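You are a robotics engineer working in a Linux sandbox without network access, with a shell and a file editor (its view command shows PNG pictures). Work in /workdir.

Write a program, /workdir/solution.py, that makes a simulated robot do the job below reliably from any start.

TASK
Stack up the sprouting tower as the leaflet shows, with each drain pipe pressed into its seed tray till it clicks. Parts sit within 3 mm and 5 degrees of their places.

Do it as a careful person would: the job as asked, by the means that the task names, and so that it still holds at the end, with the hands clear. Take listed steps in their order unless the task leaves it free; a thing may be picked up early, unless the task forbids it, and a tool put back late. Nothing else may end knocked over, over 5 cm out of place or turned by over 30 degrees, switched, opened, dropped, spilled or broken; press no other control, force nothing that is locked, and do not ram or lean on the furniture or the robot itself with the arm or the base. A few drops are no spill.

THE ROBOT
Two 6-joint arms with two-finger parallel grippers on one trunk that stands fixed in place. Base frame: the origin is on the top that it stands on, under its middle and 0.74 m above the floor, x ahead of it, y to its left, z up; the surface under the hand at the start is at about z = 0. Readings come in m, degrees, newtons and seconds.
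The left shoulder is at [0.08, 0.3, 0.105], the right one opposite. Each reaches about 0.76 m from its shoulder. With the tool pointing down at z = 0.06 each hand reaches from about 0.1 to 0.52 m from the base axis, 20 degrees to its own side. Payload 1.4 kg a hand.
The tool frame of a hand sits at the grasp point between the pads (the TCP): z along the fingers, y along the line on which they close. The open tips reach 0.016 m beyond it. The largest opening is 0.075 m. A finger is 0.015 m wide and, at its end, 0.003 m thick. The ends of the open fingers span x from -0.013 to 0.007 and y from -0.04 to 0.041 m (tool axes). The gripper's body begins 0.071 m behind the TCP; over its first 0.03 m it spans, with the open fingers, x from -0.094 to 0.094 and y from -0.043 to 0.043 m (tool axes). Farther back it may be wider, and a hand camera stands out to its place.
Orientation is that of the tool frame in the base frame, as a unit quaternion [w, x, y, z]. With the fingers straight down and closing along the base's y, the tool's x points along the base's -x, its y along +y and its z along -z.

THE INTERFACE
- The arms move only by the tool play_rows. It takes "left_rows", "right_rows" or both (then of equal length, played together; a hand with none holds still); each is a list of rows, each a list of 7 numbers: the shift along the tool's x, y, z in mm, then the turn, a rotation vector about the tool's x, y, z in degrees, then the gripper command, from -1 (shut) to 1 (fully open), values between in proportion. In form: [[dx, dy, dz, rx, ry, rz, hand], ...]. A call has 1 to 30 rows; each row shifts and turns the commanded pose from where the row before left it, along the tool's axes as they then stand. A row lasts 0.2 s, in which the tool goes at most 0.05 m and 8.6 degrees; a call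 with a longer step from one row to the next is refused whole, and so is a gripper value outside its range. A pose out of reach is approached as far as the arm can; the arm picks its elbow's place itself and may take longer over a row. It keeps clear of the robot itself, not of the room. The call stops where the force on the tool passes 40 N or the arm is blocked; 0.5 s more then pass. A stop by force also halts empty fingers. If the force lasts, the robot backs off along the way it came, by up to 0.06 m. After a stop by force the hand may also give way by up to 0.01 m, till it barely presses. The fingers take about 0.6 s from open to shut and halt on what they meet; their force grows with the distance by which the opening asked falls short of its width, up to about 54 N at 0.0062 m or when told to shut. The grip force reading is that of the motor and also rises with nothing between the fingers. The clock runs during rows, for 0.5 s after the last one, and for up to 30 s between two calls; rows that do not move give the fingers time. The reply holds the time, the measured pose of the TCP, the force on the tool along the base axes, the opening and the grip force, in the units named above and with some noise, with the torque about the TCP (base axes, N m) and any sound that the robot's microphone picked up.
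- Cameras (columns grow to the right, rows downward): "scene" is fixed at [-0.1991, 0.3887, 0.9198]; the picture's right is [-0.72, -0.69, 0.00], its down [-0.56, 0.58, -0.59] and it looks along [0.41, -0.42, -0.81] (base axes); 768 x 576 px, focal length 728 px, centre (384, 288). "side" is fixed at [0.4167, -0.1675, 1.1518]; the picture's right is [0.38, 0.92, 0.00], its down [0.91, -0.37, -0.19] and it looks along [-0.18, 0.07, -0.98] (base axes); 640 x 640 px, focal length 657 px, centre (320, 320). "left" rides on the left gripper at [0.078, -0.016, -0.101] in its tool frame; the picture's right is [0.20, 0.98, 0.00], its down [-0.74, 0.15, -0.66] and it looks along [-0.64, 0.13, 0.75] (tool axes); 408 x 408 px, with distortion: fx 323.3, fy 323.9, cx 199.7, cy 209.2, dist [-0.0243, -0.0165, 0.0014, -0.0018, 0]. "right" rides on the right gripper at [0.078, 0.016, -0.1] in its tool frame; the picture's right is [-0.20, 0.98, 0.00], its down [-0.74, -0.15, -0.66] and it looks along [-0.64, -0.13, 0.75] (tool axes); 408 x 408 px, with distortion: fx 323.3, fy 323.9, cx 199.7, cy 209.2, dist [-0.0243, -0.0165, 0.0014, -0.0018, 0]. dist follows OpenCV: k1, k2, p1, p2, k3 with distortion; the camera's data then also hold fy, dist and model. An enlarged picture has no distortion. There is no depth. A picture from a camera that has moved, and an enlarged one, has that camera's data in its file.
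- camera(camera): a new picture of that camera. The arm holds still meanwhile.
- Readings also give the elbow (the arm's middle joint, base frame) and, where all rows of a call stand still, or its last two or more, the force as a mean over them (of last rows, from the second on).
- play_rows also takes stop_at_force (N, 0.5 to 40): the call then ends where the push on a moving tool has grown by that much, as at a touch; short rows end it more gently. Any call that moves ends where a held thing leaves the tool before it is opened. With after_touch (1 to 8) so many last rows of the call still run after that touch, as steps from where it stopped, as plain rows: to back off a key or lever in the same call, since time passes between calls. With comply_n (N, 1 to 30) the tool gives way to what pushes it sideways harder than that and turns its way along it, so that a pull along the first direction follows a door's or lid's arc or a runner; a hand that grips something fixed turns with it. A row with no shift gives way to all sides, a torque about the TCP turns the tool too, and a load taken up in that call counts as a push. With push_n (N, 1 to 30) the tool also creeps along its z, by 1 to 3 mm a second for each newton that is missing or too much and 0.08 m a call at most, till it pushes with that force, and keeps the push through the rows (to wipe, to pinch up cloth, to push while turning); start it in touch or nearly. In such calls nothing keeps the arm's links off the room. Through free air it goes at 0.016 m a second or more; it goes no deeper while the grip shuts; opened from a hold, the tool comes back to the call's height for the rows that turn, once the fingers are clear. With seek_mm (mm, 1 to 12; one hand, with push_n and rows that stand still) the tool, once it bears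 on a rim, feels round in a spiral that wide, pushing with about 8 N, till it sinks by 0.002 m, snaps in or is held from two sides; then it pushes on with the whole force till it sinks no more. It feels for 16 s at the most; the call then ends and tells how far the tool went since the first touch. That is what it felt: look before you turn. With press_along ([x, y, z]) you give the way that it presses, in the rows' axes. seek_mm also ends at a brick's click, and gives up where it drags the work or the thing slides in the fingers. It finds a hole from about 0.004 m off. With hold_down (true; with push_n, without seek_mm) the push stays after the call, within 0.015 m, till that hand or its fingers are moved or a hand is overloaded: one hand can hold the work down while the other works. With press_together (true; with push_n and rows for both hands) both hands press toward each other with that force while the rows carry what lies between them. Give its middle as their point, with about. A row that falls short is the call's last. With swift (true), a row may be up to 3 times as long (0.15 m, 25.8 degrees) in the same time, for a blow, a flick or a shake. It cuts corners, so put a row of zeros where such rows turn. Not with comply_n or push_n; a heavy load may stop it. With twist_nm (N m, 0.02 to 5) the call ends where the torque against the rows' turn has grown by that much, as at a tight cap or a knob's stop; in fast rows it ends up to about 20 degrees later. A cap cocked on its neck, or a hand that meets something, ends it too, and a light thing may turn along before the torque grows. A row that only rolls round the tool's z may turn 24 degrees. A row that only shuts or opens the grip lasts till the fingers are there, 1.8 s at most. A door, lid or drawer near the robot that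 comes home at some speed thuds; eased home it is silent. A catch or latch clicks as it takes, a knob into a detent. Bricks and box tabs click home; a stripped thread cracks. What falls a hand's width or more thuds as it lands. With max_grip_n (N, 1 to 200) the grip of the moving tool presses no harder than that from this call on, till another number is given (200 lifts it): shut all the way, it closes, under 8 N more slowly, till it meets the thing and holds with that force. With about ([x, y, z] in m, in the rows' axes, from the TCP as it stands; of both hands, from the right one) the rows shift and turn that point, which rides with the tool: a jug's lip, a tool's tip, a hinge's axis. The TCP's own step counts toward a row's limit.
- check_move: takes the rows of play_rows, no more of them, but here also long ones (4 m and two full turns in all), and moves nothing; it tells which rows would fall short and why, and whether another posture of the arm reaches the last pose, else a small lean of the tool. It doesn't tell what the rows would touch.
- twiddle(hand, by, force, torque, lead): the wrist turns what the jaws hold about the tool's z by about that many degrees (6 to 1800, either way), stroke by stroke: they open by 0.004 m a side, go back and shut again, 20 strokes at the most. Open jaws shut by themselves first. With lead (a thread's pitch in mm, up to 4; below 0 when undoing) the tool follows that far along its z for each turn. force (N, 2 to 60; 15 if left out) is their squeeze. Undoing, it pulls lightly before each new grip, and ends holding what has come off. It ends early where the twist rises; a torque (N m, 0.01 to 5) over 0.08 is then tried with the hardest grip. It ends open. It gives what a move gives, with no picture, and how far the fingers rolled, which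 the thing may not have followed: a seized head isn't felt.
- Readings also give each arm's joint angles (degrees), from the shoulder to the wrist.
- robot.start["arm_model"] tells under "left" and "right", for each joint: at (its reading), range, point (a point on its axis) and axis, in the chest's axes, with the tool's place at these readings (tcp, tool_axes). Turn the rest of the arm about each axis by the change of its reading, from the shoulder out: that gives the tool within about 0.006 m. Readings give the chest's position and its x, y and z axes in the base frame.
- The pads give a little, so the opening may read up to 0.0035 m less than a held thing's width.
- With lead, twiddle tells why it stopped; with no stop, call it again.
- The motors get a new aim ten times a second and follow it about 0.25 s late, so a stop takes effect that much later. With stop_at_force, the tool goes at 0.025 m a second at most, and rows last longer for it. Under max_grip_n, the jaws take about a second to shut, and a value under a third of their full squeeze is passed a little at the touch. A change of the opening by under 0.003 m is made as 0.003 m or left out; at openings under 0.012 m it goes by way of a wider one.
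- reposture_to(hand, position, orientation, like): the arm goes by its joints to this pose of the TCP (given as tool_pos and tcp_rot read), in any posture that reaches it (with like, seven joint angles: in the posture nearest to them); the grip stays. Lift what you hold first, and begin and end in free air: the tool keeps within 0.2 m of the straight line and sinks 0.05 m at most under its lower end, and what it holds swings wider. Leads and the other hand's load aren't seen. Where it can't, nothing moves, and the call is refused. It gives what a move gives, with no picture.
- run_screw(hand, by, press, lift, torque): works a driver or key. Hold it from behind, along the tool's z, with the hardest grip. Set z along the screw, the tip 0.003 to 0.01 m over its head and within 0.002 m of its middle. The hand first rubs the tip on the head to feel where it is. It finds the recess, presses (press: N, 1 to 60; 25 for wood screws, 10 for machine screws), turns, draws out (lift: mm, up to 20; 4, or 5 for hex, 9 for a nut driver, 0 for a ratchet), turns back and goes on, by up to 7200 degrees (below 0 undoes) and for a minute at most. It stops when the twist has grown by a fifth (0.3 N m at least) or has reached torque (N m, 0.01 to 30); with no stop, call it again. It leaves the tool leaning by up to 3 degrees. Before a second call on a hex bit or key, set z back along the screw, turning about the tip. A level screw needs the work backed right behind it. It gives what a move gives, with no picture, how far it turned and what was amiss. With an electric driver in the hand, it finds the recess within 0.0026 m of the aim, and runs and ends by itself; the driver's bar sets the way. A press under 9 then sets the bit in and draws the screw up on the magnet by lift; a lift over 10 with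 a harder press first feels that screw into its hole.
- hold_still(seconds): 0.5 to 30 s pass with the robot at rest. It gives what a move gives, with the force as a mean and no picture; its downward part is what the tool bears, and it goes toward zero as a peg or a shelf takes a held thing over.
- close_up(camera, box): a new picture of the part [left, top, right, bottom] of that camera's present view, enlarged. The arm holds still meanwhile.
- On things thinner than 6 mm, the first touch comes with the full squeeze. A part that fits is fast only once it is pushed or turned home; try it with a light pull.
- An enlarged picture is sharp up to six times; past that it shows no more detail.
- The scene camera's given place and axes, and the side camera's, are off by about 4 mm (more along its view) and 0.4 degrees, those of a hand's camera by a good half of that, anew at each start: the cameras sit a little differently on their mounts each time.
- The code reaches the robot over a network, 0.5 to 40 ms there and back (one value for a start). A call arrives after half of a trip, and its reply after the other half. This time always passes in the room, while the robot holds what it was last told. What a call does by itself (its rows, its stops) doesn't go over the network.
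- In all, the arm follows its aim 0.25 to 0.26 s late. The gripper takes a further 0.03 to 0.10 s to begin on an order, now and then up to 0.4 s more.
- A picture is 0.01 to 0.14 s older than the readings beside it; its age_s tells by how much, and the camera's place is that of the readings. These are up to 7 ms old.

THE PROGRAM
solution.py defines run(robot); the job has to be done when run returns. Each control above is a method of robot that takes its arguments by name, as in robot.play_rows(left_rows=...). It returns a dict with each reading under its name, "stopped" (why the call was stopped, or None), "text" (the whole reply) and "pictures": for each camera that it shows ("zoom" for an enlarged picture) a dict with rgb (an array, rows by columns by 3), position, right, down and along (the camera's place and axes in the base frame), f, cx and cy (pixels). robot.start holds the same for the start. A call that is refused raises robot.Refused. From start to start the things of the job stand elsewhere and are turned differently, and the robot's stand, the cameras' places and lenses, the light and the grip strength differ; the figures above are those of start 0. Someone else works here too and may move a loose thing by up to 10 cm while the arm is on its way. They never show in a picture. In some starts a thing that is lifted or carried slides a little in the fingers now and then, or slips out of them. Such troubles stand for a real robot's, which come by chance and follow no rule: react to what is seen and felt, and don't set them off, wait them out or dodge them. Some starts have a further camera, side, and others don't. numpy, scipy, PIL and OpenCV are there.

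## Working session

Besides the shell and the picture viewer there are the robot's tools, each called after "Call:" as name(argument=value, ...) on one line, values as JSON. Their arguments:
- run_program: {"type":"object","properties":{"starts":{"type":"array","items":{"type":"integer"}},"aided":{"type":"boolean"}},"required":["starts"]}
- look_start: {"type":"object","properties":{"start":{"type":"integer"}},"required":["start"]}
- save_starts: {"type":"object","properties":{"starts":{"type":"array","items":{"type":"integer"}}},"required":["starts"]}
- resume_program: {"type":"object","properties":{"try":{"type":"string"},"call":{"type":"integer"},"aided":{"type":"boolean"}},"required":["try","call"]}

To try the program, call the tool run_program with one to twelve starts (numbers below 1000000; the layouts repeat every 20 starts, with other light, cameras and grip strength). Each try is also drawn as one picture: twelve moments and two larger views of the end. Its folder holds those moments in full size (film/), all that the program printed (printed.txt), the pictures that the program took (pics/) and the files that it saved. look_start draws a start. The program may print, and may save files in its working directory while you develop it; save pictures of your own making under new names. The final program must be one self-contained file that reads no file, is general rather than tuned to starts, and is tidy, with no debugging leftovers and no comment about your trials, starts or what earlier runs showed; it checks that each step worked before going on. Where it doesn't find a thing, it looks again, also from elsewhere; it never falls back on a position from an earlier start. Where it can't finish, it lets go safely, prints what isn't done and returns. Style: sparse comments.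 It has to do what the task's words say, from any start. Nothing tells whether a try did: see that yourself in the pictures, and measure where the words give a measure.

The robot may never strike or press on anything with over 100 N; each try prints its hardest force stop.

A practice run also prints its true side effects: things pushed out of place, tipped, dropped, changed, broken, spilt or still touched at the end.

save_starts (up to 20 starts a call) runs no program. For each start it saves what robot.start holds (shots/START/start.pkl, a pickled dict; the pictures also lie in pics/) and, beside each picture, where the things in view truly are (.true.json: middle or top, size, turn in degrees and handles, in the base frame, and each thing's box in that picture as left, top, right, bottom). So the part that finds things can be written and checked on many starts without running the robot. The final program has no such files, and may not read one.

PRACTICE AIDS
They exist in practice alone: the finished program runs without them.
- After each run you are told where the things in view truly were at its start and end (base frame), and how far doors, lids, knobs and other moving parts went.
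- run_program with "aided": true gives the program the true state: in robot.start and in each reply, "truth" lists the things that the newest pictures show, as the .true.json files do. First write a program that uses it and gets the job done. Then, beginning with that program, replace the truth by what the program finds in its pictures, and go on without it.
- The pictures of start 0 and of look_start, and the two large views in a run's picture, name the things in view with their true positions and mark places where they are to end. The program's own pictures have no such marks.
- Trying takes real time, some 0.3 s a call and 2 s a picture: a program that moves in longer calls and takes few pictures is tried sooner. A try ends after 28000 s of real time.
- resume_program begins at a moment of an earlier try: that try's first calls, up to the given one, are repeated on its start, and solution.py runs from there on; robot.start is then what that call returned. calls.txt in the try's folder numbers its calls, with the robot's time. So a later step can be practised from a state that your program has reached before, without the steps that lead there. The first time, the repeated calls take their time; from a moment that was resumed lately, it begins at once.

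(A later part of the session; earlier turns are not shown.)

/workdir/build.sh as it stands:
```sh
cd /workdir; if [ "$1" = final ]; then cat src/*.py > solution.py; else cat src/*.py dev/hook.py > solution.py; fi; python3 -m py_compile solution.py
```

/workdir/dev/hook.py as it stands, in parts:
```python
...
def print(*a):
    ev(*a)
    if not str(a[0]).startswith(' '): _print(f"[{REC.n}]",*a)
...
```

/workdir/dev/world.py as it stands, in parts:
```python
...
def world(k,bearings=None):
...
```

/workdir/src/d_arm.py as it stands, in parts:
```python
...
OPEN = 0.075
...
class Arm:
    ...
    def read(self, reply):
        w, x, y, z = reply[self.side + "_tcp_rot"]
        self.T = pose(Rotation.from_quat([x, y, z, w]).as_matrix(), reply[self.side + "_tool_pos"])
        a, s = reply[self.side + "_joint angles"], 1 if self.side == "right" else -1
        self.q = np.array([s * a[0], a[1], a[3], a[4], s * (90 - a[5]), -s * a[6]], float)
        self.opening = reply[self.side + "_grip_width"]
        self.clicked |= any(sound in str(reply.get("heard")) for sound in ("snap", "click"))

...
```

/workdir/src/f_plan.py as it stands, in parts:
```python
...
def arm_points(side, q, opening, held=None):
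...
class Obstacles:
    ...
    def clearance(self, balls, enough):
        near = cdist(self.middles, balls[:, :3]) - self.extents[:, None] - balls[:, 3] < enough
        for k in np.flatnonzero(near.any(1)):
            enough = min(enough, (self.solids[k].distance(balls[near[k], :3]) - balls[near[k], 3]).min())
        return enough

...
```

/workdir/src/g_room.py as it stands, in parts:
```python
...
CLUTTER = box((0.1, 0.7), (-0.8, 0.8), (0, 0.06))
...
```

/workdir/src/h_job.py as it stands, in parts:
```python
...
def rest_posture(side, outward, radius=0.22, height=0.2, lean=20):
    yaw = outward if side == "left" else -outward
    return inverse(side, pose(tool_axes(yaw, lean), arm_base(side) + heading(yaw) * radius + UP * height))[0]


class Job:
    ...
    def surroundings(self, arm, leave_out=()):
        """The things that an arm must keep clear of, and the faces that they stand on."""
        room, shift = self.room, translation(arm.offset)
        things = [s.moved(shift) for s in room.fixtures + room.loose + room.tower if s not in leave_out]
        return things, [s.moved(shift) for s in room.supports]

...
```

```bash
cd /workdir && cat src/a_base.py src/c_fit.py
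```

```text
import contextlib
import functools
import itertools
import math
import numpy as np
import cv2
from scipy.sparse.csgraph import dijkstra
from scipy.spatial import ConvexHull
from scipy.spatial.distance import cdist
from scipy.spatial.transform import Rotation

UP = np.array([0.0, 0.0, 1.0])


def unit(v):
    v = np.asarray(v, float)
    return v / max(math.sqrt(v @ v), 1e-12)


def rot(axis, deg):
    return cv2.Rodrigues(unit(axis) * math.radians(deg))[0]


def rotvec(R):
    return np.degrees(Rotation.from_matrix(R).as_rotvec())


def from_rotvec(v):
    return cv2.Rodrigues(np.radians(v))[0]


def pose(R, p):
    T = np.eye(4)
    T[:3, :3], T[:3, 3] = R, p
    return T


def translation(d):
    return pose(np.eye(3), d)


def inv(T):
    return pose(T[:3, :3].T, -T[:3, :3].T @ T[:3, 3])


def apply(T, p):
    return np.asarray(p) @ T[:3, :3].T + T[:3, 3]


def angle(a, b):
    return math.degrees(math.acos(max(-1.0, min(1.0, float(unit(a) @ unit(b))))))


def leeway(size, *more):
    """Errors to allow for, as columns: `size` every way, and more along the given vectors."""
    return np.column_stack([size * np.eye(3), *more])


def gauge(errors):
    """The matrix that measures a vector in units of a leeway."""
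    return np.linalg.inv(np.linalg.cholesky(errors @ errors.T))


def heading(deg):
    return np.array([math.cos(math.radians(deg)), math.sin(math.radians(deg)), 0.0])


def bearing(v):
    return math.degrees(math.atan2(v[1], v[0]))


def wrap(deg):
    return (deg + 180.0) % 360.0 - 180.0


def tool_axes(yaw, lean=0.0):
    """Fingers down with the hand facing `yaw`, then swung `lean` degrees that way."""
    return rot(UP, yaw) @ rot([0, 1, 0], -lean) @ np.diag([-1.0, 1.0, -1.0])


# ---------------------------------------------------------------- kinematics

SHOULDER_R, SHOULDER_Z, UPPER, FORE, FORE_RISE = 0.02, 0.105, 0.264, 0.245, 0.06
WRIST_DROP, WRIST_IN_TOOL = 0.074, np.array([-0.044, 0.0, -0.1663])
Q_LOW = np.array([-148.0, -88.0, 2.0, -88.0, -88.0, -118.0])
Q_HIGH = np.array([148.0, 118.0, 175.0, 88.0, 88.0, 118.0])


def arm_base(side):
    return np.array([0.06, 0.3 if side == "left" else -0.3, 0.0])


def forward(side, q):
    """The tool's pose, and the points that the links run through, for joint angles q."""
    y = [0, 1, 0]
    R = rot(UP, q[0])
    shoulder = arm_base(side) + R @ [SHOULDER_R, 0, SHOULDER_Z]
    R = R @ rot(y, q[1])
    elbow = shoulder + R @ [0, 0, UPPER]
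    R = R @ rot(y, q[2] - 90)
    knee = elbow + R @ [0.05, 0, FORE_RISE]
    wrist = elbow + R @ [FORE, 0, FORE_RISE]
    R = R @ rot(y, q[3] - 90)
    hand = wrist + R @ [0, 0, -WRIST_DROP]
    motor = hand + R @ [0.068, 0, 0]
    R = R @ rot([1, 0, 0], q[4]) @ rot(UP, q[5]) @ np.diag([-1.0, 1.0, -1.0])
    return pose(R, hand - R @ WRIST_IN_TOOL), np.array([shoulder, elbow, knee, wrist, hand, motor])


def inverse(side, T):
    """Joint angles for a tool pose, and how many degrees are left to the nearest limit."""
    R = T[:3, :3]
    w = T[:3, 3] + R @ WRIST_IN_TOOL - arm_base(side)
    q0 = math.atan2(w[1], w[0])
    c, s = math.cos(q0), math.sin(q0)
    M = np.array([[c, s, 0], [-s, c, 0], [0, 0, 1]]) @ R * [-1.0, 1.0, -1.0]
    q4 = math.asin(max(-1.0, min(1.0, -M[1, 2])))
    pitch = math.atan2(M[0, 2], M[2, 2])
    q5 = math.atan2(M[1, 0], M[1, 1])
    r = math.hypot(w[0], w[1]) + WRIST_DROP * math.sin(pitch) - SHOULDER_R
    z = w[2] + WRIST_DROP * math.cos(pitch) - SHOULDER_Z
    fore = math.hypot(FORE, FORE_RISE)
    cos_bend = (r * r + z * z - UPPER ** 2 - fore ** 2) / (2 * UPPER * fore)
    bend = math.acos(max(-1.0, min(1.0, cos_bend)))
    q1 = math.atan2(r, z) - math.atan2(fore * math.sin(bend), UPPER + fore * math.cos(bend))
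    q2 = bend + math.atan2(FORE_RISE, FORE)
    q = np.degrees([q0, q1, q2, pitch + math.pi - q1 - q2, q4, q5])
    q[3] = wrap(q[3])
    stretch = math.degrees(bend) - 22.0 if cos_bend < 1 else -22.0 - 300 * (cos_bend - 1)
    return q, min(float(np.min(np.minimum(q - Q_LOW, Q_HIGH - q))), stretch)


def jacobian(side, q, point):
    """Shift of a point that rides with the tool (m) and turn of the tool (degrees), per degree of each joint."""
    T, (shoulder, elbow, _, wrist, hand, _) = forward(side, q)
    across = heading(q[0] + 90)
    swing = rot(across, q[1] + q[2] + q[3] - 180) @ heading(q[0])
    axes = np.array([UP, across, across, across, swing, -T[:3, 2]])
    levers = point - np.array([arm_base(side), shoulder, elbow, wrist, hand, hand])
    return np.vstack([np.cross(axes, levers).T * math.pi / 180, axes.T])


# ---------------------------------------------------------------- fitting shapes to pictures

def ramp(x, low, high):
    return np.clip((x - low) / (high - low), 0.0, 1.0)


def colour_match(rgb, colour):
    r, g, b = rgb[..., 0], rgb[..., 1], rgb[..., 2]
    top = np.maximum(np.maximum(r, g), b) + 6.0
    if colour == "red":
        return ramp((r - np.maximum(g, b)) / top, 0.33, 0.5)
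    if colour == "white":
        return ramp((top - 6.0 - np.minimum(np.minimum(r, g), b)) / top, 0.38, 0.26)
    return ramp((g - np.maximum(r, b)) / top, 0.06, 0.16)


class View:
    """A picture without distortion, from a camera at T."""

    def __init__(self, picture, T, hiders=()):
        self.rgb = np.ascontiguousarray(picture["rgb"], np.float32)
        self.T, self.eye, self.hiders = T, T[:3, 3], list(hiders)
        self.f, self.centre = float(picture["f"]), np.array([picture["cx"], picture["cy"]], float)
        self.size = np.array(self.rgb.shape[1::-1], float)

    def project(self, points):
        c = (np.asarray(points) - self.eye) @ self.T[:3, :3]
        return self.centre + self.f * c[..., :2] / np.maximum(c[..., 2:], 1e-3)

    def depth(self, points):
        return (np.asarray(points) - self.eye) @ self.T[:3, 2]

    def ray(self, uv):
        xy = (np.asarray(uv, float) - self.centre) / self.f
        return np.concatenate([xy, np.ones_like(xy[..., :1])], -1) @ self.T[:3, :3].T

    def on_level(self, uv, z):
        d = self.ray(uv)
        return self.eye + d * (z - self.eye[2]) / np.minimum(d[..., 2:], -1e-3)

    def inside(self, uv, border=0.0):
        return np.all((uv > border) & (uv < self.size - border), -1)

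    def sample(self, uv, image=None):
        uv = np.asarray(uv, np.float32) - 0.5
        return cv2.remap(self.rgb if image is None else image, uv[..., 0], uv[..., 1], cv2.INTER_LINEAR,
                         borderMode=cv2.BORDER_REPLICATE)


class Edges:
    """A body's visible edges in some views, and the picture edges that lie across each of them."""

    def __init__(self, body, views, others, reach, count, plain=False):
        others = others(body) if callable(others) else others
        self.join([self.gather(body, v, others, reach, count, plain) for v in views])

    def join(self, rows):
        rows = [r for r in rows if r is not None]
        self.n = 0
        if rows:
            self.uv, self.normal, self.J, self.weight, self.outer, self.at, self.strength = map(np.concatenate, zip(*rows))
            self.n = len(self.uv)

    @staticmethod
    def gather(body, view, others, reach, count, plain):
        shape, R = body.shape, body.T[:3, :3]
        depth = view.depth(body.middle)
        if depth < 0.02:
            return None
        span = min(shape.extent, 0.6 * view.size.max() * depth / view.f)
        step = max(span * 16 / count, 2.5 * depth / view.f)
        P, _, out, weight, outer = shape.contours(apply(inv(body.T), view.eye), step)
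        P, out = apply(body.T, P), out @ R.T
        uv = view.project(P)
        keep = view.inside(uv, 4) & (view.depth(P) > 0.02)
        for other in list(others) + view.hiders:
            if keep.any():
                hit = other.first_hit(view.eye, P[keep] + out[keep] * 2e-4)
                if isinstance(other, Body) and other.shape.colour[-5:] == shape.colour[-5:]:
                    outer[keep] &= np.isinf(hit)
                keep[keep] = hit > 0.997
        if keep.sum() < 3:
            return None
        P, out, uv, weight, outer = P[keep], out[keep], uv[keep], weight[keep], outer[keep]
        normal = out @ view.T[:3, :2]
        size = np.linalg.norm(normal, axis=1)[:, None]
        normal /= size
        move = out * view.f / (view.depth(P)[:, None] * size)
        J = np.c_[move, np.cross(P - body.middle, move) @ R[:, :2]]

        offsets = np.arange(-reach - 4, reach + 5)
        line = uv[:, None] + normal[:, None] * offsets[None, :, None]
        along = normal[:, None, ::-1] * [1.3, -1.3]
        strip = (view.sample(line) + view.sample(line + along) + view.sample(line - along)) / 3
        ahead, behind = 0.6 * strip[:, 4:-2] + 0.4 * strip[:, 5:-1], 0.6 * strip[:, 2:-4] + 0.4 * strip[:, 1:-5]
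        rise = np.linalg.norm(ahead - behind, axis=2)
        level = (ahead + behind).mean(2) / 2 + 40.0
        left, mid, right = rise[:, :-2], rise[:, 1:-1], rise[:, 2:]
        peak = (mid > left) & (mid >= right) & view.inside(line[:, 4:-4], 2)
        at = offsets[4:-4] + np.clip(0.5 * (left - right) / np.minimum(left - 2 * mid + right, -1e-6), -0.5, 0.5)
        contrast = (mid / level[:, 1:-1]) ** 2
        strength = peak * contrast / (contrast + 0.09 ** 2)
        if not plain:
            inner, beyond = (strip[:, 1:-7] + strip[:, 2:-6]) / 2, (strip[:, 7:-1] + strip[:, 8:]) / 2
            own, there = colour_match(inner, shape.colour), colour_match(beyond, shape.colour)
            if shape.colour == "white":
                there = there * ramp(beyond.mean(2) / (inner.mean(2) + 1), 0.7, 0.95)
            strength *= (0.15 + 0.85 * own) * np.where(outer[:, None], 1 - 0.6 * there, 0.3 + 0.7 * colour_match(beyond, shape.colour))
        best = np.argsort(-strength, 1)[:, :min(10, 2 + reach // 3)]
        return uv, normal, J, weight, outer, np.take_along_axis(at, best, 1), np.take_along_axis(strength, best, 1)

    def search(self, root, offset, reach, rng):
        """The shifts that fit best, by annealed sampling; root is a square root of the prior's covariance."""
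        grid = np.arange(-reach - 1, reach + 1.1, 0.5)
        A = self.J @ root
        spread, V = np.linalg.eigh(A.T @ A / self.n)
        spread = np.sqrt(np.maximum(spread, 1e-12))
        centre = np.linalg.solve(root, -offset)
        seeds, blur = np.zeros((1, len(root))), reach / 2.2
        while blur > 0.7:
            tries = np.repeat(seeds, 1200 // len(seeds), 0)
            tries = np.vstack([seeds, tries + (rng.standard_normal(tries.shape) * np.minimum(1.0, 0.8 * blur / spread)) @ V.T])
            blur /= 1.7
            table = (self.strength[:, :, None] * np.exp(-0.5 * ((grid - self.at[:, :, None]) / max(blur, 0.8)) ** 2)).max(1)
            table = (table * self.weight[:, None]).astype(np.float32)
            index = np.clip(((tries @ A.T - grid[0]) * 2 + 0.5).astype(np.int32), 0, len(grid) - 1)
            score = table.ravel()[index + np.arange(self.n) * len(grid)].sum(1) / self.weight.sum()
            score -= 0.004 * ((tries - centre) ** 2).sum(1)
            seeds = tries[np.argsort(-score)[:24]]
        chosen = [seeds[0]]
        for s in seeds:
            if len(chosen) < 4 and all(np.abs(A @ (s - c)).mean() > 1.0 for c in chosen):
                chosen.append(s)
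        return [root @ s for s in chosen]

    def polish(self, x, information, offset):
        for blur in (1.6, 1.2, 1.0, 0.8, 0.8, 0.8):
            gap = self.at - (self.J @ x)[:, None]
            like = self.strength * np.exp(-0.5 * (gap / blur) ** 2)
            k = like.argmax(1)[:, None]
            gap, like = np.take_along_axis(gap, k, 1)[:, 0], np.take_along_axis(like, k, 1)[:, 0]
            w = like * self.weight / 1.5 ** 2
            H = self.J.T @ (self.J * w[:, None]) + information
            x = x + np.linalg.solve(H, self.J.T @ (w * gap) - information @ (x + offset))
        return (like * self.weight).sum() / self.weight.sum(), x, H


def nudged(body, x):
    R = Rotation.from_rotvec(body.T[:3, :2] @ x[3:]).as_matrix() @ body.T[:3, :3]
    return Body(body.shape, pose(R, body.middle + x[:3] - R @ body.shape.middle))


def fit(guess, views, shift, tilt, others=(), plain=False, count=260):
    """Lay a body on the pictures, starting from a guess that is off by about shift (m) and tilt (degrees).

    Either may be a matrix whose columns are the errors to expect. A plain fit goes by edges of any colour.
    The others may hide the body; a function gives them if they move with it.
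    The result carries score (the share of its edges that were found), seen (their number) and doubt (m).
    """
    rng, prior = np.random.default_rng(0), np.zeros((5, 5))
    shift, tilt = np.dot(np.eye(3), shift), np.radians(np.dot(guess.T[:3, :2].T, tilt))
    prior[:3, :3], prior[3:, 3:] = shift @ shift.T, tilt @ tilt.T
    information, root = np.linalg.inv(prior), np.linalg.cholesky(prior)
    scale = max(v.f / max(v.depth(guess.middle), 0.05) for v in views)
    error = np.linalg.norm(shift, 2) + 0.6 * guess.shape.extent * np.linalg.norm(tilt, 2)
    reach = int(np.clip(2.2 * error * scale, 5, 60))
    body, offset = Body(guess.shape, guess.T), np.zeros(5)
    body.score, body.seen, body.support, body.doubt = 0.0, 0, 0.0, 1.0
    for reach in (reach, max(5, reach // 3), 4, 3):
        edges = Edges(body, views, others, reach, count, plain)
        if edges.n < 12:
            body.score = 0.0
            break
        starts = edges.search(root, offset, reach, rng) if reach > 4 else [np.zeros(5)]
        results = [edges.polish(x, information, offset) for x in starts]
        score, x, H = max(results, key=lambda r: r[0] - 0.004 * (r[1] + offset) @ information @ (r[1] + offset))
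        body, offset = nudged(body, x), offset + x
        body.score, body.seen, body.support = score, edges.n, (score - 0.3) * edges.weight.sum()
        body.covariance = np.linalg.inv(H)
        body.doubt = math.sqrt(np.linalg.eigvalsh(body.covariance[:3, :3])[-1])
    return body


class StackEdges(Edges):
    """The edges of several bodies; each has a matrix that gives its share of a common motion."""

    def __init__(self, bodies, shares, views, others, reach):
        rows = [(self.gather(b, v, [o for o in bodies + others if o is not b], reach, 220, True), share)
                for b, share in zip(bodies, shares) for v in views]
        self.join([(*r[:2], r[2] @ share, *r[3:]) for r, share in rows if r is not None])


def fit_stack(bodies, views, others):
    """Fit bodies that stand on one another, the topmost first: they keep their heights, and each has a little play.

    Gives the bodies and the support for them.
    """
    R, shares = bodies[0].T[:3, :2], []
    for k, body in enumerate(bodies):
        share = np.eye(5, 3 + 2 * len(bodies))
        share[:3, 3:5] = np.cross(R.T, body.middle - bodies[0].middle).T
        share[:3, 5:5 + 2 * k] = np.tile(R, k)
        shares.append(share)
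    root = np.diag([0.002] * 3 + [math.radians(1)] * 2 + [0.0008] * (2 * len(bodies) - 2))
    information, offset, rng = np.linalg.inv(root @ root), np.zeros(len(root)), np.random.default_rng(0)
    for reach in (9, 4, 3):
        edges = StackEdges(bodies, shares, views, others(bodies[0]), reach)
        if edges.n < 12:
            return bodies, 0.0
        starts = edges.search(root, offset, reach, rng) if reach > 4 else [0 * offset]
        score, x, _ = max((edges.polish(x, information, offset) for x in starts), key=lambda r: r[0])
        bodies, offset = [nudged(b, share @ x) for b, share in zip(bodies, shares)], offset + x
    return bodies, (score - 0.3) * edges.weight.sum()


def track(body, views, shift, tilt, others=()):
    """A fit from a good guess. Glossy rims take on the colours round them, so colour doesn't count here."""
    return fit(body, views, shift, tilt, others, True)


def likeliest(fits):
    return max(fits, key=lambda b: b.support)


def slide(view, bodies, others=()):
    """The turn of the camera, of up to 8 degrees, that lays the bodies' outlines on the borders of their colours."""
    scale, score = view.f / view.depth(bodies[0].middle), 0.0
    turns = np.dstack(np.meshgrid(*[np.linspace(-0.14, 0.14, 41)] * 2)).reshape(-1, 2)
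    for body in bodies:
        edges = Edges(body, [view], [b for b in [*bodies, *others] if b is not body], 3, 260)
        if edges.n and edges.outer.any():
            mask = cv2.GaussianBlur(colour_match(view.rgb, body.shape.colour), (0, 0), 0.003 * scale)
            uv, step = edges.uv[edges.outer] + view.f * turns[:, None], 0.004 * scale * edges.normal[edges.outer]
            score += (view.sample(uv - step, mask) - view.sample(uv + step, mask)).sum(1)
    u, v = turns[np.argmax(score * np.exp(-0.5 * (turns ** 2).sum(1) / 0.16 ** 2))]
    at = view.project(bodies[0].middle)
    R = turn_onto(view.ray(at), view.ray(at + view.f * np.array([u, v])))
    return pose(R, view.eye - R @ view.eye)


def refind(body, view, others=(), bulk=None):
    """A fit from a rough guess, first by the colour of the bulk that the body is part of.

    An inner rim may pass for the outer one, so other distances are tried too.
    """
    rough = [fit(Body(bulk or body.shape, body.T), [view], leeway(0.005, view.T[:3, :2] * s), 4, others) for s in (0.004, 0.012)]
    seen = Body(body.shape, likeliest(fit(b, [view], 0.003, 2, others) for b in rough).T)
    shifts = np.outer([0, -0.013, 0.013, -0.026, 0.026, -0.05], seen.middle - view.eye)
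    return likeliest(track(seen.moved(translation(d)), [view], 0.0015, 2, others) for d in shifts)


def scan(view, body, span, count=6):
    """Fits of a body that may be off by `span` across the line of sight, from where the edges run most like its own."""
    image = cv2.GaussianBlur(view.rgb, (0, 0), 1.2)
    gx, gy = (cv2.Sobel(image, cv2.CV_32F, *d, scale=0.5) for d in ((1, 0), (0, 1)))
    field = np.dstack([(gx * gx - gy * gy).sum(2), (2 * gx * gy).sum(2)])
    field /= ((gx * gx + gy * gy).sum(2) + (0.1 * (image.mean(2) + 40)) ** 2)[..., None]
    ray, found = body.middle - view.eye, []
    field = cv2.GaussianBlur(field, (0, 0), 0.0005 * view.f / view.depth(body.middle))
    shifts = np.dstack(np.meshgrid(*[np.linspace(-span / 3, span / 3, 29)] * 2)).reshape(-1, 2)
    for x, y, farther in itertools.product((-1, 0, 1), (-1, 0, 1), (-0.1, 0, 0.1)):
        guess = body.moved(translation(view.T[:3, :2] @ [x, y] * span * 2 / 3 + ray * farther))
        edges = Edges(guess, [view], (), 3, 160, True)
        if edges.n > 20:
            nx, ny = edges.normal.T
            seen = view.sample(edges.uv + shifts[:, None] * view.f / view.depth(guess.middle), field)
            score = (seen * np.c_[nx * nx - ny * ny, 2 * nx * ny]).sum(2) @ edges.weight / math.sqrt(edges.weight.sum())
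            found += [(score[k], guess.moved(translation(view.T[:3, :2] @ shifts[k]))) for k in np.argsort(-score)[:40]]
    chosen = []
    for _, guess in sorted(found, key=lambda f: -f[0]):
        if len(chosen) < count and all(angle(guess.middle - view.eye, c.middle - view.eye) > 1.2 for c in chosen):
            chosen.append(guess)
    fits = [track(track(guess, [view], leeway(0.001, unit(ray) * 0.006), 5), [view], 0.001, 2) for guess in chosen]
    return sorted(fits, key=lambda b: -b.support)
```

```bash
cd /workdir && cat dev/t52.py dev/world.py; cat dev/hook.py; cat ev.sh dev/sub.py
```

```text
exec(open('/workdir/dev/world.py').read())
def hn(arm,h): return f'{arm.side[0]}{HOLDS[h.body.shape].index(h)}{h.use[:2]}'
def fresh(k,kind):
    if kind=='m':
        old=mapped(k);job=Job(Fake(k));job.room=old.room
        for a,o in zip(job.arms,old.arms): a.mount=o.mount;job.rest[a]=old.rest[o];a.q=job.rest[a];a.T=forward(a.side,a.q)[0]
        return job
    return world(k)
def simulate(k,kind):
    job=fresh(k,kind);out=[];t0=time.time()
    for shape in STEPS:
        job.tried=[];s=shape.name[0].upper()+':'
        if not job.room.parts(shape): out.append(s+'none');job.room.tower.append(seated(shape,job.base()));continue
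        for go in range(6):
            try:
                part,arm,hold=shape is TRAY and job.hemmed_in() or job.choose(shape)
                job.tried.append((part,arm,hold));job.room.loose.remove(part);arm.hold,arm.held,arm.opening=hold,hold.body,hold.width
                s+=(part.shape.name[0] if part.shape is not shape else '')+hn(arm,hold)
                if part.shape is shape and hold.use=='pass':
                    m=job.meeting(arm,job.other(arm))
                    if m: arm.hold=arm.held=None;arm=job.other(arm);hold=m[1];arm.hold,arm.held=hold,hold.body;s+='>'+hn(arm,hold)
                    else: s+='!meet'
                if part.shape is shape and hold.use=='place' and job.placing(arm,arm.held,hold.opening)[1] is not None:
                    arm.hold=arm.held=None;break
                T,b=job.resting_place(arm);job.room.loose.append(b);arm.hold=arm.held=None;s+=f'v({b.middle[0]:.2f},{b.middle[1]:.2f})'
            except Setback as e:
                s+=f'!!{e}';arm.hold=arm.held=None;break
        else: s+='!!LOOP'
        job.room.tower.append(seated(shape,job.base()));out.append(s.replace('pl','').replace('pa',''))
    print(k,kind,' '.join(out),f'{time.time()-t0:.0f}s',flush=True)
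if len(sys.argv)>2:
    for k in eval(sys.argv[1]): simulate(k,sys.argv[2])
__name__='x'
exec(open('/workdir/dev/t12.py').read())
import pickle,time
class Fake:
    Refused=RuntimeError
    def __init__(s,k): s.start=pickle.load(open(f'/workdir/shots/{k}/start.pkl','rb'))
def world(k,bearings=None):
    job=Job(Fake(k));room=job.room;T=truth(k)
    for c in job.cameras: room.find_furniture(View(c.lens,c.T,job.arms_in(c)),c.offset)
    for t in T:
        if 'board' in t['name']: room.plates[t['name'][-10:]]=(pose(rot(UP,t['yaw']+90),[*t['centre'][:2],0]),1)
    c=job.cameras[0];room.find_furniture(View(c.lens,c.T,job.arms_in(c)),c.offset)
    rng=np.random.default_rng(k)
    for t in T:
        s=NAMES.get(t['name'])
        if s:
            ax=rot(UP,rng.uniform(0,360))@rot([0,1,0],t['tilt'])@UP
            if not s.small:
                ax=UP
                if t['tilt']>2:
                    B=min([p[0] for n,p in room.plates.items() if 'board' in n],key=lambda B:np.linalg.norm(B[:2,3]-t['centre'][:2]))
                    d=np.array(t['centre'])-B[:3,3];d[2]=0;d=np.where(np.abs(d)>0.09,d,0)
                    if d.any(): ax=rot(np.cross(UP,d),t['tilt'])@UP
            room.enter(body_at(s,t['centre'],ax,s.middle[2]))
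    for a in job.arms: a.q=job.rest[a];a.T=forward(a.side,a.q)[0]
    return job
def grow(job,n):
    job.room.tower=job.room.tower[:1]
    for i in range(n): job.room.tower.append(body_at(TRAY,job.base().at(seat_of(TRAY,job.base())[0])))
_t=truth;exec(open('/workdir/dev/run.py').read().split('\n',1)[1]);truth=_t
def mapped(k):
    src={0:'011_start20',1:'011_start21',6:'011_start26',7:'011_start27'}.get(k)
    if src: f=sorted(glob.glob(f'/workdir/runs/{src}/state/*.pkl'),key=lambda f:int(os.path.basename(f)[:-4]))[0]
    else: f=glob.glob(f'/workdir/runs/01[23]_start{k}/state/0.pkl')[0]
    job=U(open(f,'rb')).load()
    for a in job.arms: a.q=job.rest[a];a.T=forward(a.side,a.q)[0];a.offset=np.zeros(3)
    return job


# ======== development hooks
import pickle, time, os, io, sys, traceback
np.set_printoptions(precision=3,suppress=True,linewidth=170)
LOG=[]; EVENTS=open('events.txt','w') if __name__!='__main__' else sys.stdout
_print=print
def ev(*a):
    _print(f"[{REC.n} {REC.t:.0f}s]",*a,file=EVENTS,flush=True)
def print(*a):
    ev(*a)
    if not str(a[0]).startswith(' '): _print(f"[{REC.n}]",*a)
KNOWN=[]
def watch_truth(truth):
    out=[]
    for t in truth:
        c=np.array(t.get('centre',[9,9,9]));same=[k for k in KNOWN if k[0]==t['name']]
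        k=min(same,key=lambda k:np.linalg.norm(k[1]-c),default=None)
        if k is not None and np.linalg.norm(k[1]-c)<1e-5 and k[2]==t.get('tilt'): continue
        if k is not None and np.linalg.norm(k[1]-c)<0.004: KNOWN[:]=[x for x in KNOWN if x is not k]
        KNOWN.append((t['name'],c,t.get('tilt')))
        b=[k[1] for k in KNOWN if 'basin' in k[0]]
        if b and np.linalg.norm((c-b[-1])[:2])<0.012 and 'basin' not in t['name']: out.append(f"{t['name'].split()[-1]}({(c-b[-1])[0]*1e3:.0f},{(c-b[-1])[1]*1e3:.0f},{c[2]*1e3:.0f}/{t['tilt']})")
        elif REC.n>3 and c[2]<0.045: out.append(f"{t['name'].split()[-1]}@{c}/{t.get('tilt')}")
    if out: ev('    TRUE',*out)
class Rec:
    def __init__(s,robot): s._r=robot; s.start=robot.start; s.Refused=robot.Refused; s.n=0; s.t=0
    def __getattr__(s,name):
        f=getattr(s._r,name)
        def call(**k):
            s.n+=1
            r=f(**k); s.t=r.get('time_s',s.t)
            if s.n==1: ev('keys',list(r))
            if r.get('truth'): watch_truth(r['truth'])
            if name!='close_up':
                LOG.append(dict(n=s.n,call=name,args=k,r={a:b for a,b in r.items() if a!='pictures'}))
                for l in r['text'].split('\n'):
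                    if 'sound' in l.lower() or 'hear' in l.lower(): ev('SOUND',l)
                if r.get('stopped'): ev('STOP',r['stopped'])
            return r
        return call
def overlay(view,b,others,plain):
    im=np.ascontiguousarray(view.rgb[:,:,::-1]).astype(np.uint8)
    e=Edges(b,[view],others,3,300,plain)
    if e.n:
        like=(e.strength*np.exp(-0.5*(e.at/0.8)**2)).max(1)
        for u,l in zip(e.uv,like): cv2.circle(im,(int(u[0]*16-8),int(u[1]*16-8)),14,(255,0,255) if l<0.3 else (255,255,0),-1,cv2.LINE_AA,4)
    cv2.putText(im,f"{view.n} {b.shape.name} {b.score:.2f} n{b.seen}",(4,14),0,0.5,(0,255,255),1)
    return im
_fit=fit; _vinit=View.__init__; PENDING={}
def vinit(s,*a,**k): _vinit(s,*a,**k); s.n=REC.n
View.__init__=vinit
def flush():
    for (n,name),(v,b,o,p) in PENDING.items(): cv2.imwrite(f'fit/{n:04d}_{name}.jpg',overlay(v,b,o,p))
    PENDING.clear()
VIEWS={};FITS=[]
def fit(guess,views,shift,tilt,others=(),plain=False,count=260):
    b=_fit(guess,views,shift,tilt,others,plain,count)
    if PENDING and all(k[0]<views[0].n for k in PENDING): flush()
    if callable(others): others=others(b)
    f=sys._getframe(1);chain=[]
    while f and len(chain)<9: chain.append(f.f_code.co_name);f=f.f_back
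    caller=[c for c in chain if c not in ('track','<genexpr>','<listcomp>','within','refind','likeliest')][0]
    if caller not in ('forget_moved','register'):
        many=caller=='identify' or 'refind' in chain or '<genexpr>' in chain
        for v in views:
            key=(v.n,b.shape.name)
            if key not in PENDING or not many or b.support>PENDING[key][1].support: PENDING[key]=(v,b,list(others),plain)
        if caller!='identify' and 'refind' not in chain:
            for v in views: VIEWS[v.n]=(v.T,v.hiders)
            FITS.append(dict(n=[v.n for v in views],caller=caller,guess=guess,shift=shift,tilt=tilt,others=list(others),plain=plain,out=b))
            ev(f"     fit {caller} {b.shape.name} {b.score:.2f} n{b.seen} d{b.doubt*1e3:.2f} moved {np.round((b.middle-guess.middle)*1e3,1)} {angle(b.axis,guess.axis):.1f}")
    return b
_refind=refind
def refind(body,view,others=(),bulk=None):
    b=_refind(body,view,others,bulk);VIEWS[view.n]=(view.T,view.hiders)
    FITS.append(dict(n=[view.n],caller='refind',guess=body,others=list(others(b) if callable(others) else others),bulk=bulk and bulk.name,out=b))
    ev(f"     fit refind {b.shape.name} {b.score:.2f} n{b.seen} moved {np.round((b.middle-body.middle)*1e3,1)} {angle(b.axis,body.axis):.1f}")
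    return b
_fit_stack=fit_stack
def fit_stack(bodies,views,others):
    B,sup=_fit_stack(bodies,views,others)
    for v in views: VIEWS[v.n]=(v.T,v.hiders)
    for b in B:
        b=Body(b.shape,b.T);b.score=sup/200
        FITS.append(dict(n=[v.n for v in views],caller='stack',guess=bodies[0],others=others(B[0])+[x for x in B if x.T is not b.T],out=b))
    return B,sup
def brief(x):
    if isinstance(x,Body): return f"{x.shape.name}@{np.round(x.middle,3)}/{angle(x.axis,UP):.0f},{bearing(x.axis):.0f}"
    if isinstance(x,Shape): return x.name
    if isinstance(x,Arm): return x.side
    if isinstance(x,Camera): return x.name
    if isinstance(x,Hold): return f"hold{HOLDS[x.body.shape].index(x)}"
    if isinstance(x,(list,tuple)): return '('+' '.join(brief(v) for v in x[:16])+')'
    if isinstance(x,np.ndarray): return str(np.round(x[:3,3],3) if x.shape==(4,4) else np.round(x,3))
    return str(x)[:20]
def traced(cls,name,args=2):
    f=getattr(cls,name)
    def g(s,*a,**k):
        t=time.process_time(); ev('>',name,*[brief(x) for x in a[:args]]); r=f(s,*a,**k)
        if r is not None or time.process_time()-t>3: ev('<',name,brief(r),f'cpu {time.process_time()-t:.1f}')
        return r
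    setattr(cls,name,g)
for _n in ('calibrate','survey','choose','sight','close_in','meeting','hand_over','place','back_off','travel','post','set_down','fetch','resting_place'):
    if hasattr(Job,_n): traced(Job,_n)
SHAPES={s.name:s for s in (BASIN,TRAY,PIPE,MESH,BELL,LID,SOCKET,HUB,*STACKS)}
class P(pickle.Pickler):
    def persistent_id(s,o):
        if isinstance(o,Rec): return ('robot',)
        if isinstance(o,Shape): return ('shape',o.name)
        if isinstance(o,Hold): return ('hold',o.body.shape.name,HOLDS[o.body.shape].index(o))
        if isinstance(o,type) and o.__name__ in ('Job','Room','Arm','Camera','Body','Convex','Link'): return ('class',o.__name__)
class U(pickle.Unpickler):
    def persistent_load(s,p):
        return REC if p[0]=='robot' else SHAPES[p[1]] if p[0]=='shape' else globals()[p[1]] if p[0]=='class' else HOLDS[SHAPES[p[1]]][p[2]]
def checkpoint(name):
    f=getattr(Job,name)
    def g(job,*a):
        if name=='add': ev('MAP',brief(job.room.loose),'TOWER',brief(job.room.tower[:1]),len(job.room.tower),'offsets',job.left.offset,job.right.offset)
        for c in job.cameras+[x.camera for x in job.arms]: c.lens['rgb']=np.zeros(c.lens['rgb'].shape[:2]+(0,),np.uint8)
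        P(open(f'state/{REC.n}.pkl','wb')).dump(job); ev('CHECKPOINT',name,REC.n); return f(job,*a)
    setattr(Job,name,g)
for _n in ('add','hand_over','place'): checkpoint(_n)
_run=run; _Job=Job
def run(robot):
    global REC,Job
    REC=Rec(robot); os.makedirs('fit',exist_ok=True); os.makedirs('state',exist_ok=True)
    if robot.start.get('time_s',0)>0:
        src,n=open('/workdir/resume.txt').read().split(); REC.n=int(n)
        job=U(open(f'/workdir/runs/{src}/state/{n}.pkl','rb')).load(); job.prepare=lambda:None; del STEPS[:len(job.room.tower)-1]
        class Job(_Job):
            def __new__(c,robot): return job
        _Job.prepare=lambda s:True; del job.prepare
    try: _run(REC)
    finally:
        flush(); P(open('fits.pkl','wb')).dump((VIEWS,FITS)); pickle.dump(LOG,open('log.pkl','wb')); _print('cpu',round(time.process_time()))
#!/bin/sh
# ev.sh RUN FROM TO [f]   events between two call numbers; f = with fits
awk -v a=$2 -v b=$3 '{n=substr($1,2)+0; if(n>=a&&n<=b)print}' /workdir/runs/$1/events.txt | if [ "$4" = f ]; then grep -v '> travel\|CHECKP\|back_off'; else grep -v '> travel\|  fit \|CHECKP\|back_off\|MAP'; fi | cut -c1-${W:-200}
def sub(f,a,b,n=1):
    f='/workdir/src/'+[x for x in __import__('os').listdir('/workdir/src') if x.startswith(f+'_')][0] if len(f)==1 else f
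    s=open(f).read(); assert s.count(a)>=1,(f,a)
    if n==1: assert s.count(a)==1,(f,a,s.count(a))
    open(f,'w').write(s.replace(a,b))
def cut(f,a,b,new):
    import os
    f='/workdir/src/'+[x for x in os.listdir('/workdir/src') if x.startswith(f+'_')][0]
    s=open(f).read();i=s.index(a);j=s.index(b,i) if b else len(s);open(f,'w').write(s[:i]+new+s[j:])
```

```bash
cd /workdir && sh build.sh && cat > dev/t60.py <<'EOF'
exec(open('/workdir/dev/world.py').read())
for k in range(20):
    job=world(k);out=[]
    for arm in job.arms:
        ob=Obstacles(job.surroundings(arm)[0]+[CLUTTER])
        def room(q): return round(1e3*ob.clearance(arm_points(arm.side,q,OPEN),0.099))
        out.append(f"{arm.side[0]} rest {[room(rest_posture(arm.side,a,r,0.19,l)) for a in (70,90) for r,l in ((0.22,20),(0.38,25))]} cal {[room(rest_posture(arm.side,a,0.19,0.17,5)) for a in (12, 55, 75, 0, -68, -80, 35, 100)]}")
    looks = [(job.left, -35), (job.right, -40), (job.right, 15), (job.left, -65), (job.left, -8), (job.right, 50),(job.right, -12), (job.right, -70)]
    s=[]
    for radius, lean in ((0.17, 3), (0.33, 10), (0.1, -10)):
        s.append([round(1e3*Obstacles(job.surroundings(a)[0]+[CLUTTER]).clearance(arm_points(a.side,rest_posture(a.side,o,radius,0.17 if lean>0 else 0.13,lean),OPEN),0.099)) for a,o in looks])
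    print(k,round(job.room.table_end,3),*out,s)
EOF
python3 dev/t60.py
```

```text
0 -0.745 l rest [72, 72, 72, 72] cal [61, 52, 52, 92, 92, 43, 52, 52] r rest [99, 4, 99, -21] cal [92, 92, 92, 92, 92, 43, 92, 92] [[93, 93, 93, 93, 93, 93, 93, 89], [92, 92, 92, 92, 92, 75, 92, 92], [52, 52, 52, 52, 52, 52, 52, 52]]
1 -0.725 l rest [72, 72, 72, 72] cal [61, 52, 52, 92, 92, 43, 52, 52] r rest [99, -16, 99, -41] cal [92, 92, 92, 92, 92, 43, 92, 87] [[93, 93, 93, 93, 93, 93, 93, 89], [92, 92, 92, 92, 92, 55, 92, 92], [52, 52, 52, 52, 52, 52, 52, 52]]
2 -0.665 l rest [72, 72, 72, 72] cal [92, 52, 52, 92, 92, 43, 53, 52] r rest [58, -76, 42, -101] cal [92, 75, 33, 92, 92, 43, 92, 27] [[93, 93, 93, 93, 93, 93, 93, 89], [92, 92, 92, 92, 92, -5, 92, 92], [52, 52, 52, 52, 52, 52, 52, 52]]
3 -0.73 l rest [72, 72, 72, 72] cal [61, 52, 52, 92, 92, 43, 52, 52] r rest [99, -11, 99, -36] cal [92, 92, 92, 92, 92, 43, 92, 92] [[93, 93, 93, 93, 93, 93, 93, 89], [92, 92, 92, 92, 92, 60, 92, 92], [52, 52, 52, 52, 52, 52, 52, 52]]
4 -0.725 l rest [72, 72, 72, 72] cal [61, 52, 52, 92, 92, 43, 52, 52] r rest [99, -16, 99, -41] cal [92, 92, 92, 92, 92, 43, 92, 87] [[93, 93, 93, 93, 93, 93, 93, 89], [92, 92, 92, 92, 92, 55, 92, 92], [52, 52, 52, 52, 52, 52, 52, 52]]
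5 -0.725 l rest [72, 72, 72, 72] cal [61, 52, 52, 92, 92, 43, 52, 52] r rest [99, -16, 99, -41] cal [92, 92, 92, 92, 92, 43, 92, 87] [[93, 93, 93, 93, 93, 93, 93, 89], [92, 92, 92, 92, 92, 55, 92, 92], [52, 52, 52, 52, 52, 52, 52, 52]]
6 -0.73 l rest [72, 72, 72, 72] cal [61, 52, 52, 92, 92, 43, 52, 52] r rest [99, -11, 99, -36] cal [92, 92, 92, 92, 92, 43, 92, 92] [[93, 93, 93, 93, 93, 93, 93, 89], [92, 92, 92, 92, 92, 60, 92, 92], [52, 52, 52, 52, 52, 52, 52, 52]]
7 -0.73 l rest [72, 72, 72, 72] cal [61, 52, 52, 92, 92, 43, 52, 52] r rest [99, -11, 99, -36] cal [92, 92, 92, 92, 92, 43, 92, 92] [[93, 93, 93, 93, 93, 93, 93, 89], [92, 92, 92, 92, 92, 60, 92, 92], [52, 52, 52, 52, 52, 52, 52, 52]]
8 -0.78 l rest [72, 72, 72, 72] cal [52, 52, 52, 64, 92, 43, 52, 52] r rest [99, 39, 99, 14] cal [92, 92, 92, 92, 92, 43, 92, 92] [[93, 93, 93, 93, 84, 93, 93, 89], [92, 92, 92, 92, 92, 92, 92, 92], [52, 52, 52, 52, 52, 52, 52, 52]]
9 -0.685 l rest [72, 72, 72, 72] cal [92, 52, 52, 92, 92, 43, 53, 52] r rest [78, -56, 62, -81] cal [92, 92, 53, 92, 92, 43, 92, 47] [[93, 93, 93, 93, 93, 93, 93, 89], [92, 92, 92, 92, 92, 15, 92, 92], [52, 52, 52, 52, 52, 52, 52, 52]]
10 -0.715 l rest [72, 72, 72, 72] cal [61, 52, 52, 92, 92, 43, 52, 52] r rest [99, -26, 92, -51] cal [92, 92, 83, 92, 92, 43, 92, 77] [[93, 93, 93, 93, 93, 93, 93, 89], [92, 92, 92, 92, 92, 45, 92, 92], [52, 52, 52, 52, 52, 52, 52, 52]]
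11 -0.79 l rest [72, 72, 72, 72] cal [52, 52, 52, 52, 92, 43, 52, 52] r rest [99, 49, 99, 24] cal [92, 92, 92, 92, 92, 43, 92, 92] [[93, 93, 93, 93, 71, 93, 93, 89], [92, 92, 92, 92, 88, 92, 92, 92], [52, 52, 52, 52, 52, 52, 52, 52]]
12 -0.735 l rest [72, 72, 72, 72] cal [60, 52, 52, 89, 92, 43, 52, 52] r rest [99, -6, 99, -31] cal [92, 92, 92, 92, 92, 43, 92, 92] [[93, 93, 93, 93, 93, 93, 93, 89], [92, 92, 92, 92, 92, 65, 92, 92], [52, 52, 52, 52, 52, 52, 52, 52]]
13 -0.735 l rest [72, 72, 72, 72] cal [57, 52, 52, 88, 92, 43, 52, 52] r rest [99, -6, 99, -31] cal [92, 92, 92, 92, 92, 43, 92, 92] [[93, 93, 93, 93, 93, 93, 93, 89], [92, 92, 92, 92, 92, 65, 92, 92], [52, 52, 52, 52, 52, 52, 52, 52]]
14 -0.68 l rest [72, 72, 72, 72] cal [92, 52, 52, 92, 92, 43, 53, 52] r rest [73, -61, 57, -86] cal [92, 90, 48, 92, 92, 43, 92, 42] [[93, 93, 93, 93, 93, 93, 93, 89], [92, 92, 92, 92, 92, 10, 92, 92], [52, 52, 52, 52, 52, 52, 52, 52]]
15 -0.725 l rest [72, 72, 72, 72] cal [61, 52, 52, 92, 92, 43, 52, 52] r rest [99, -16, 99, -41] cal [92, 92, 92, 92, 92, 43, 92, 87] [[93, 93, 93, 93, 93, 93, 93, 89], [92, 92, 92, 92, 92, 55, 92, 92], [52, 52, 52, 52, 52, 52, 52, 52]]
16 -0.745 l rest [72, 72, 72, 72] cal [61, 52, 52, 92, 92, 43, 52, 52] r rest [99, 4, 99, -21] cal [92, 92, 92, 92, 92, 43, 92, 92] [[93, 93, 93, 93, 93, 93, 93, 89], [92, 92, 92, 92, 92, 75, 92, 92], [52, 52, 52, 52, 52, 52, 52, 52]]
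17 -0.785 l rest [72, 72, 72, 72] cal [52, 52, 52, 52, 92, 43, 52, 52] r rest [99, 44, 99, 19] cal [92, 92, 92, 92, 92, 43, 92, 92] [[93, 93, 93, 93, 71, 93, 93, 89], [92, 92, 92, 92, 87, 92, 92, 92], [52, 52, 52, 52, 52, 52, 52, 52]]
18 -0.68 l rest [72, 72, 72, 72] cal [92, 52, 52, 92, 92, 43, 53, 52] r rest [73, -61, 57, -86] cal [92, 90, 48, 92, 92, 43, 92, 42] [[93, 93, 93, 93, 93, 93, 93, 89], [92, 92, 92, 92, 92, 10, 92, 92], [52, 52, 52, 52, 52, 52, 52, 52]]
19 -0.75 l rest [72, 72, 72, 72] cal [61, 52, 52, 92, 92, 43, 52, 52] r rest [99, 9, 99, -16] cal [92, 92, 92, 92, 92, 43, 92, 92] [[93, 93, 93, 93, 93, 93, 93, 89], [92, 92, 92, 92, 92, 80, 92, 92], [52, 52, 52, 52, 52, 52, 52, 52]]
```

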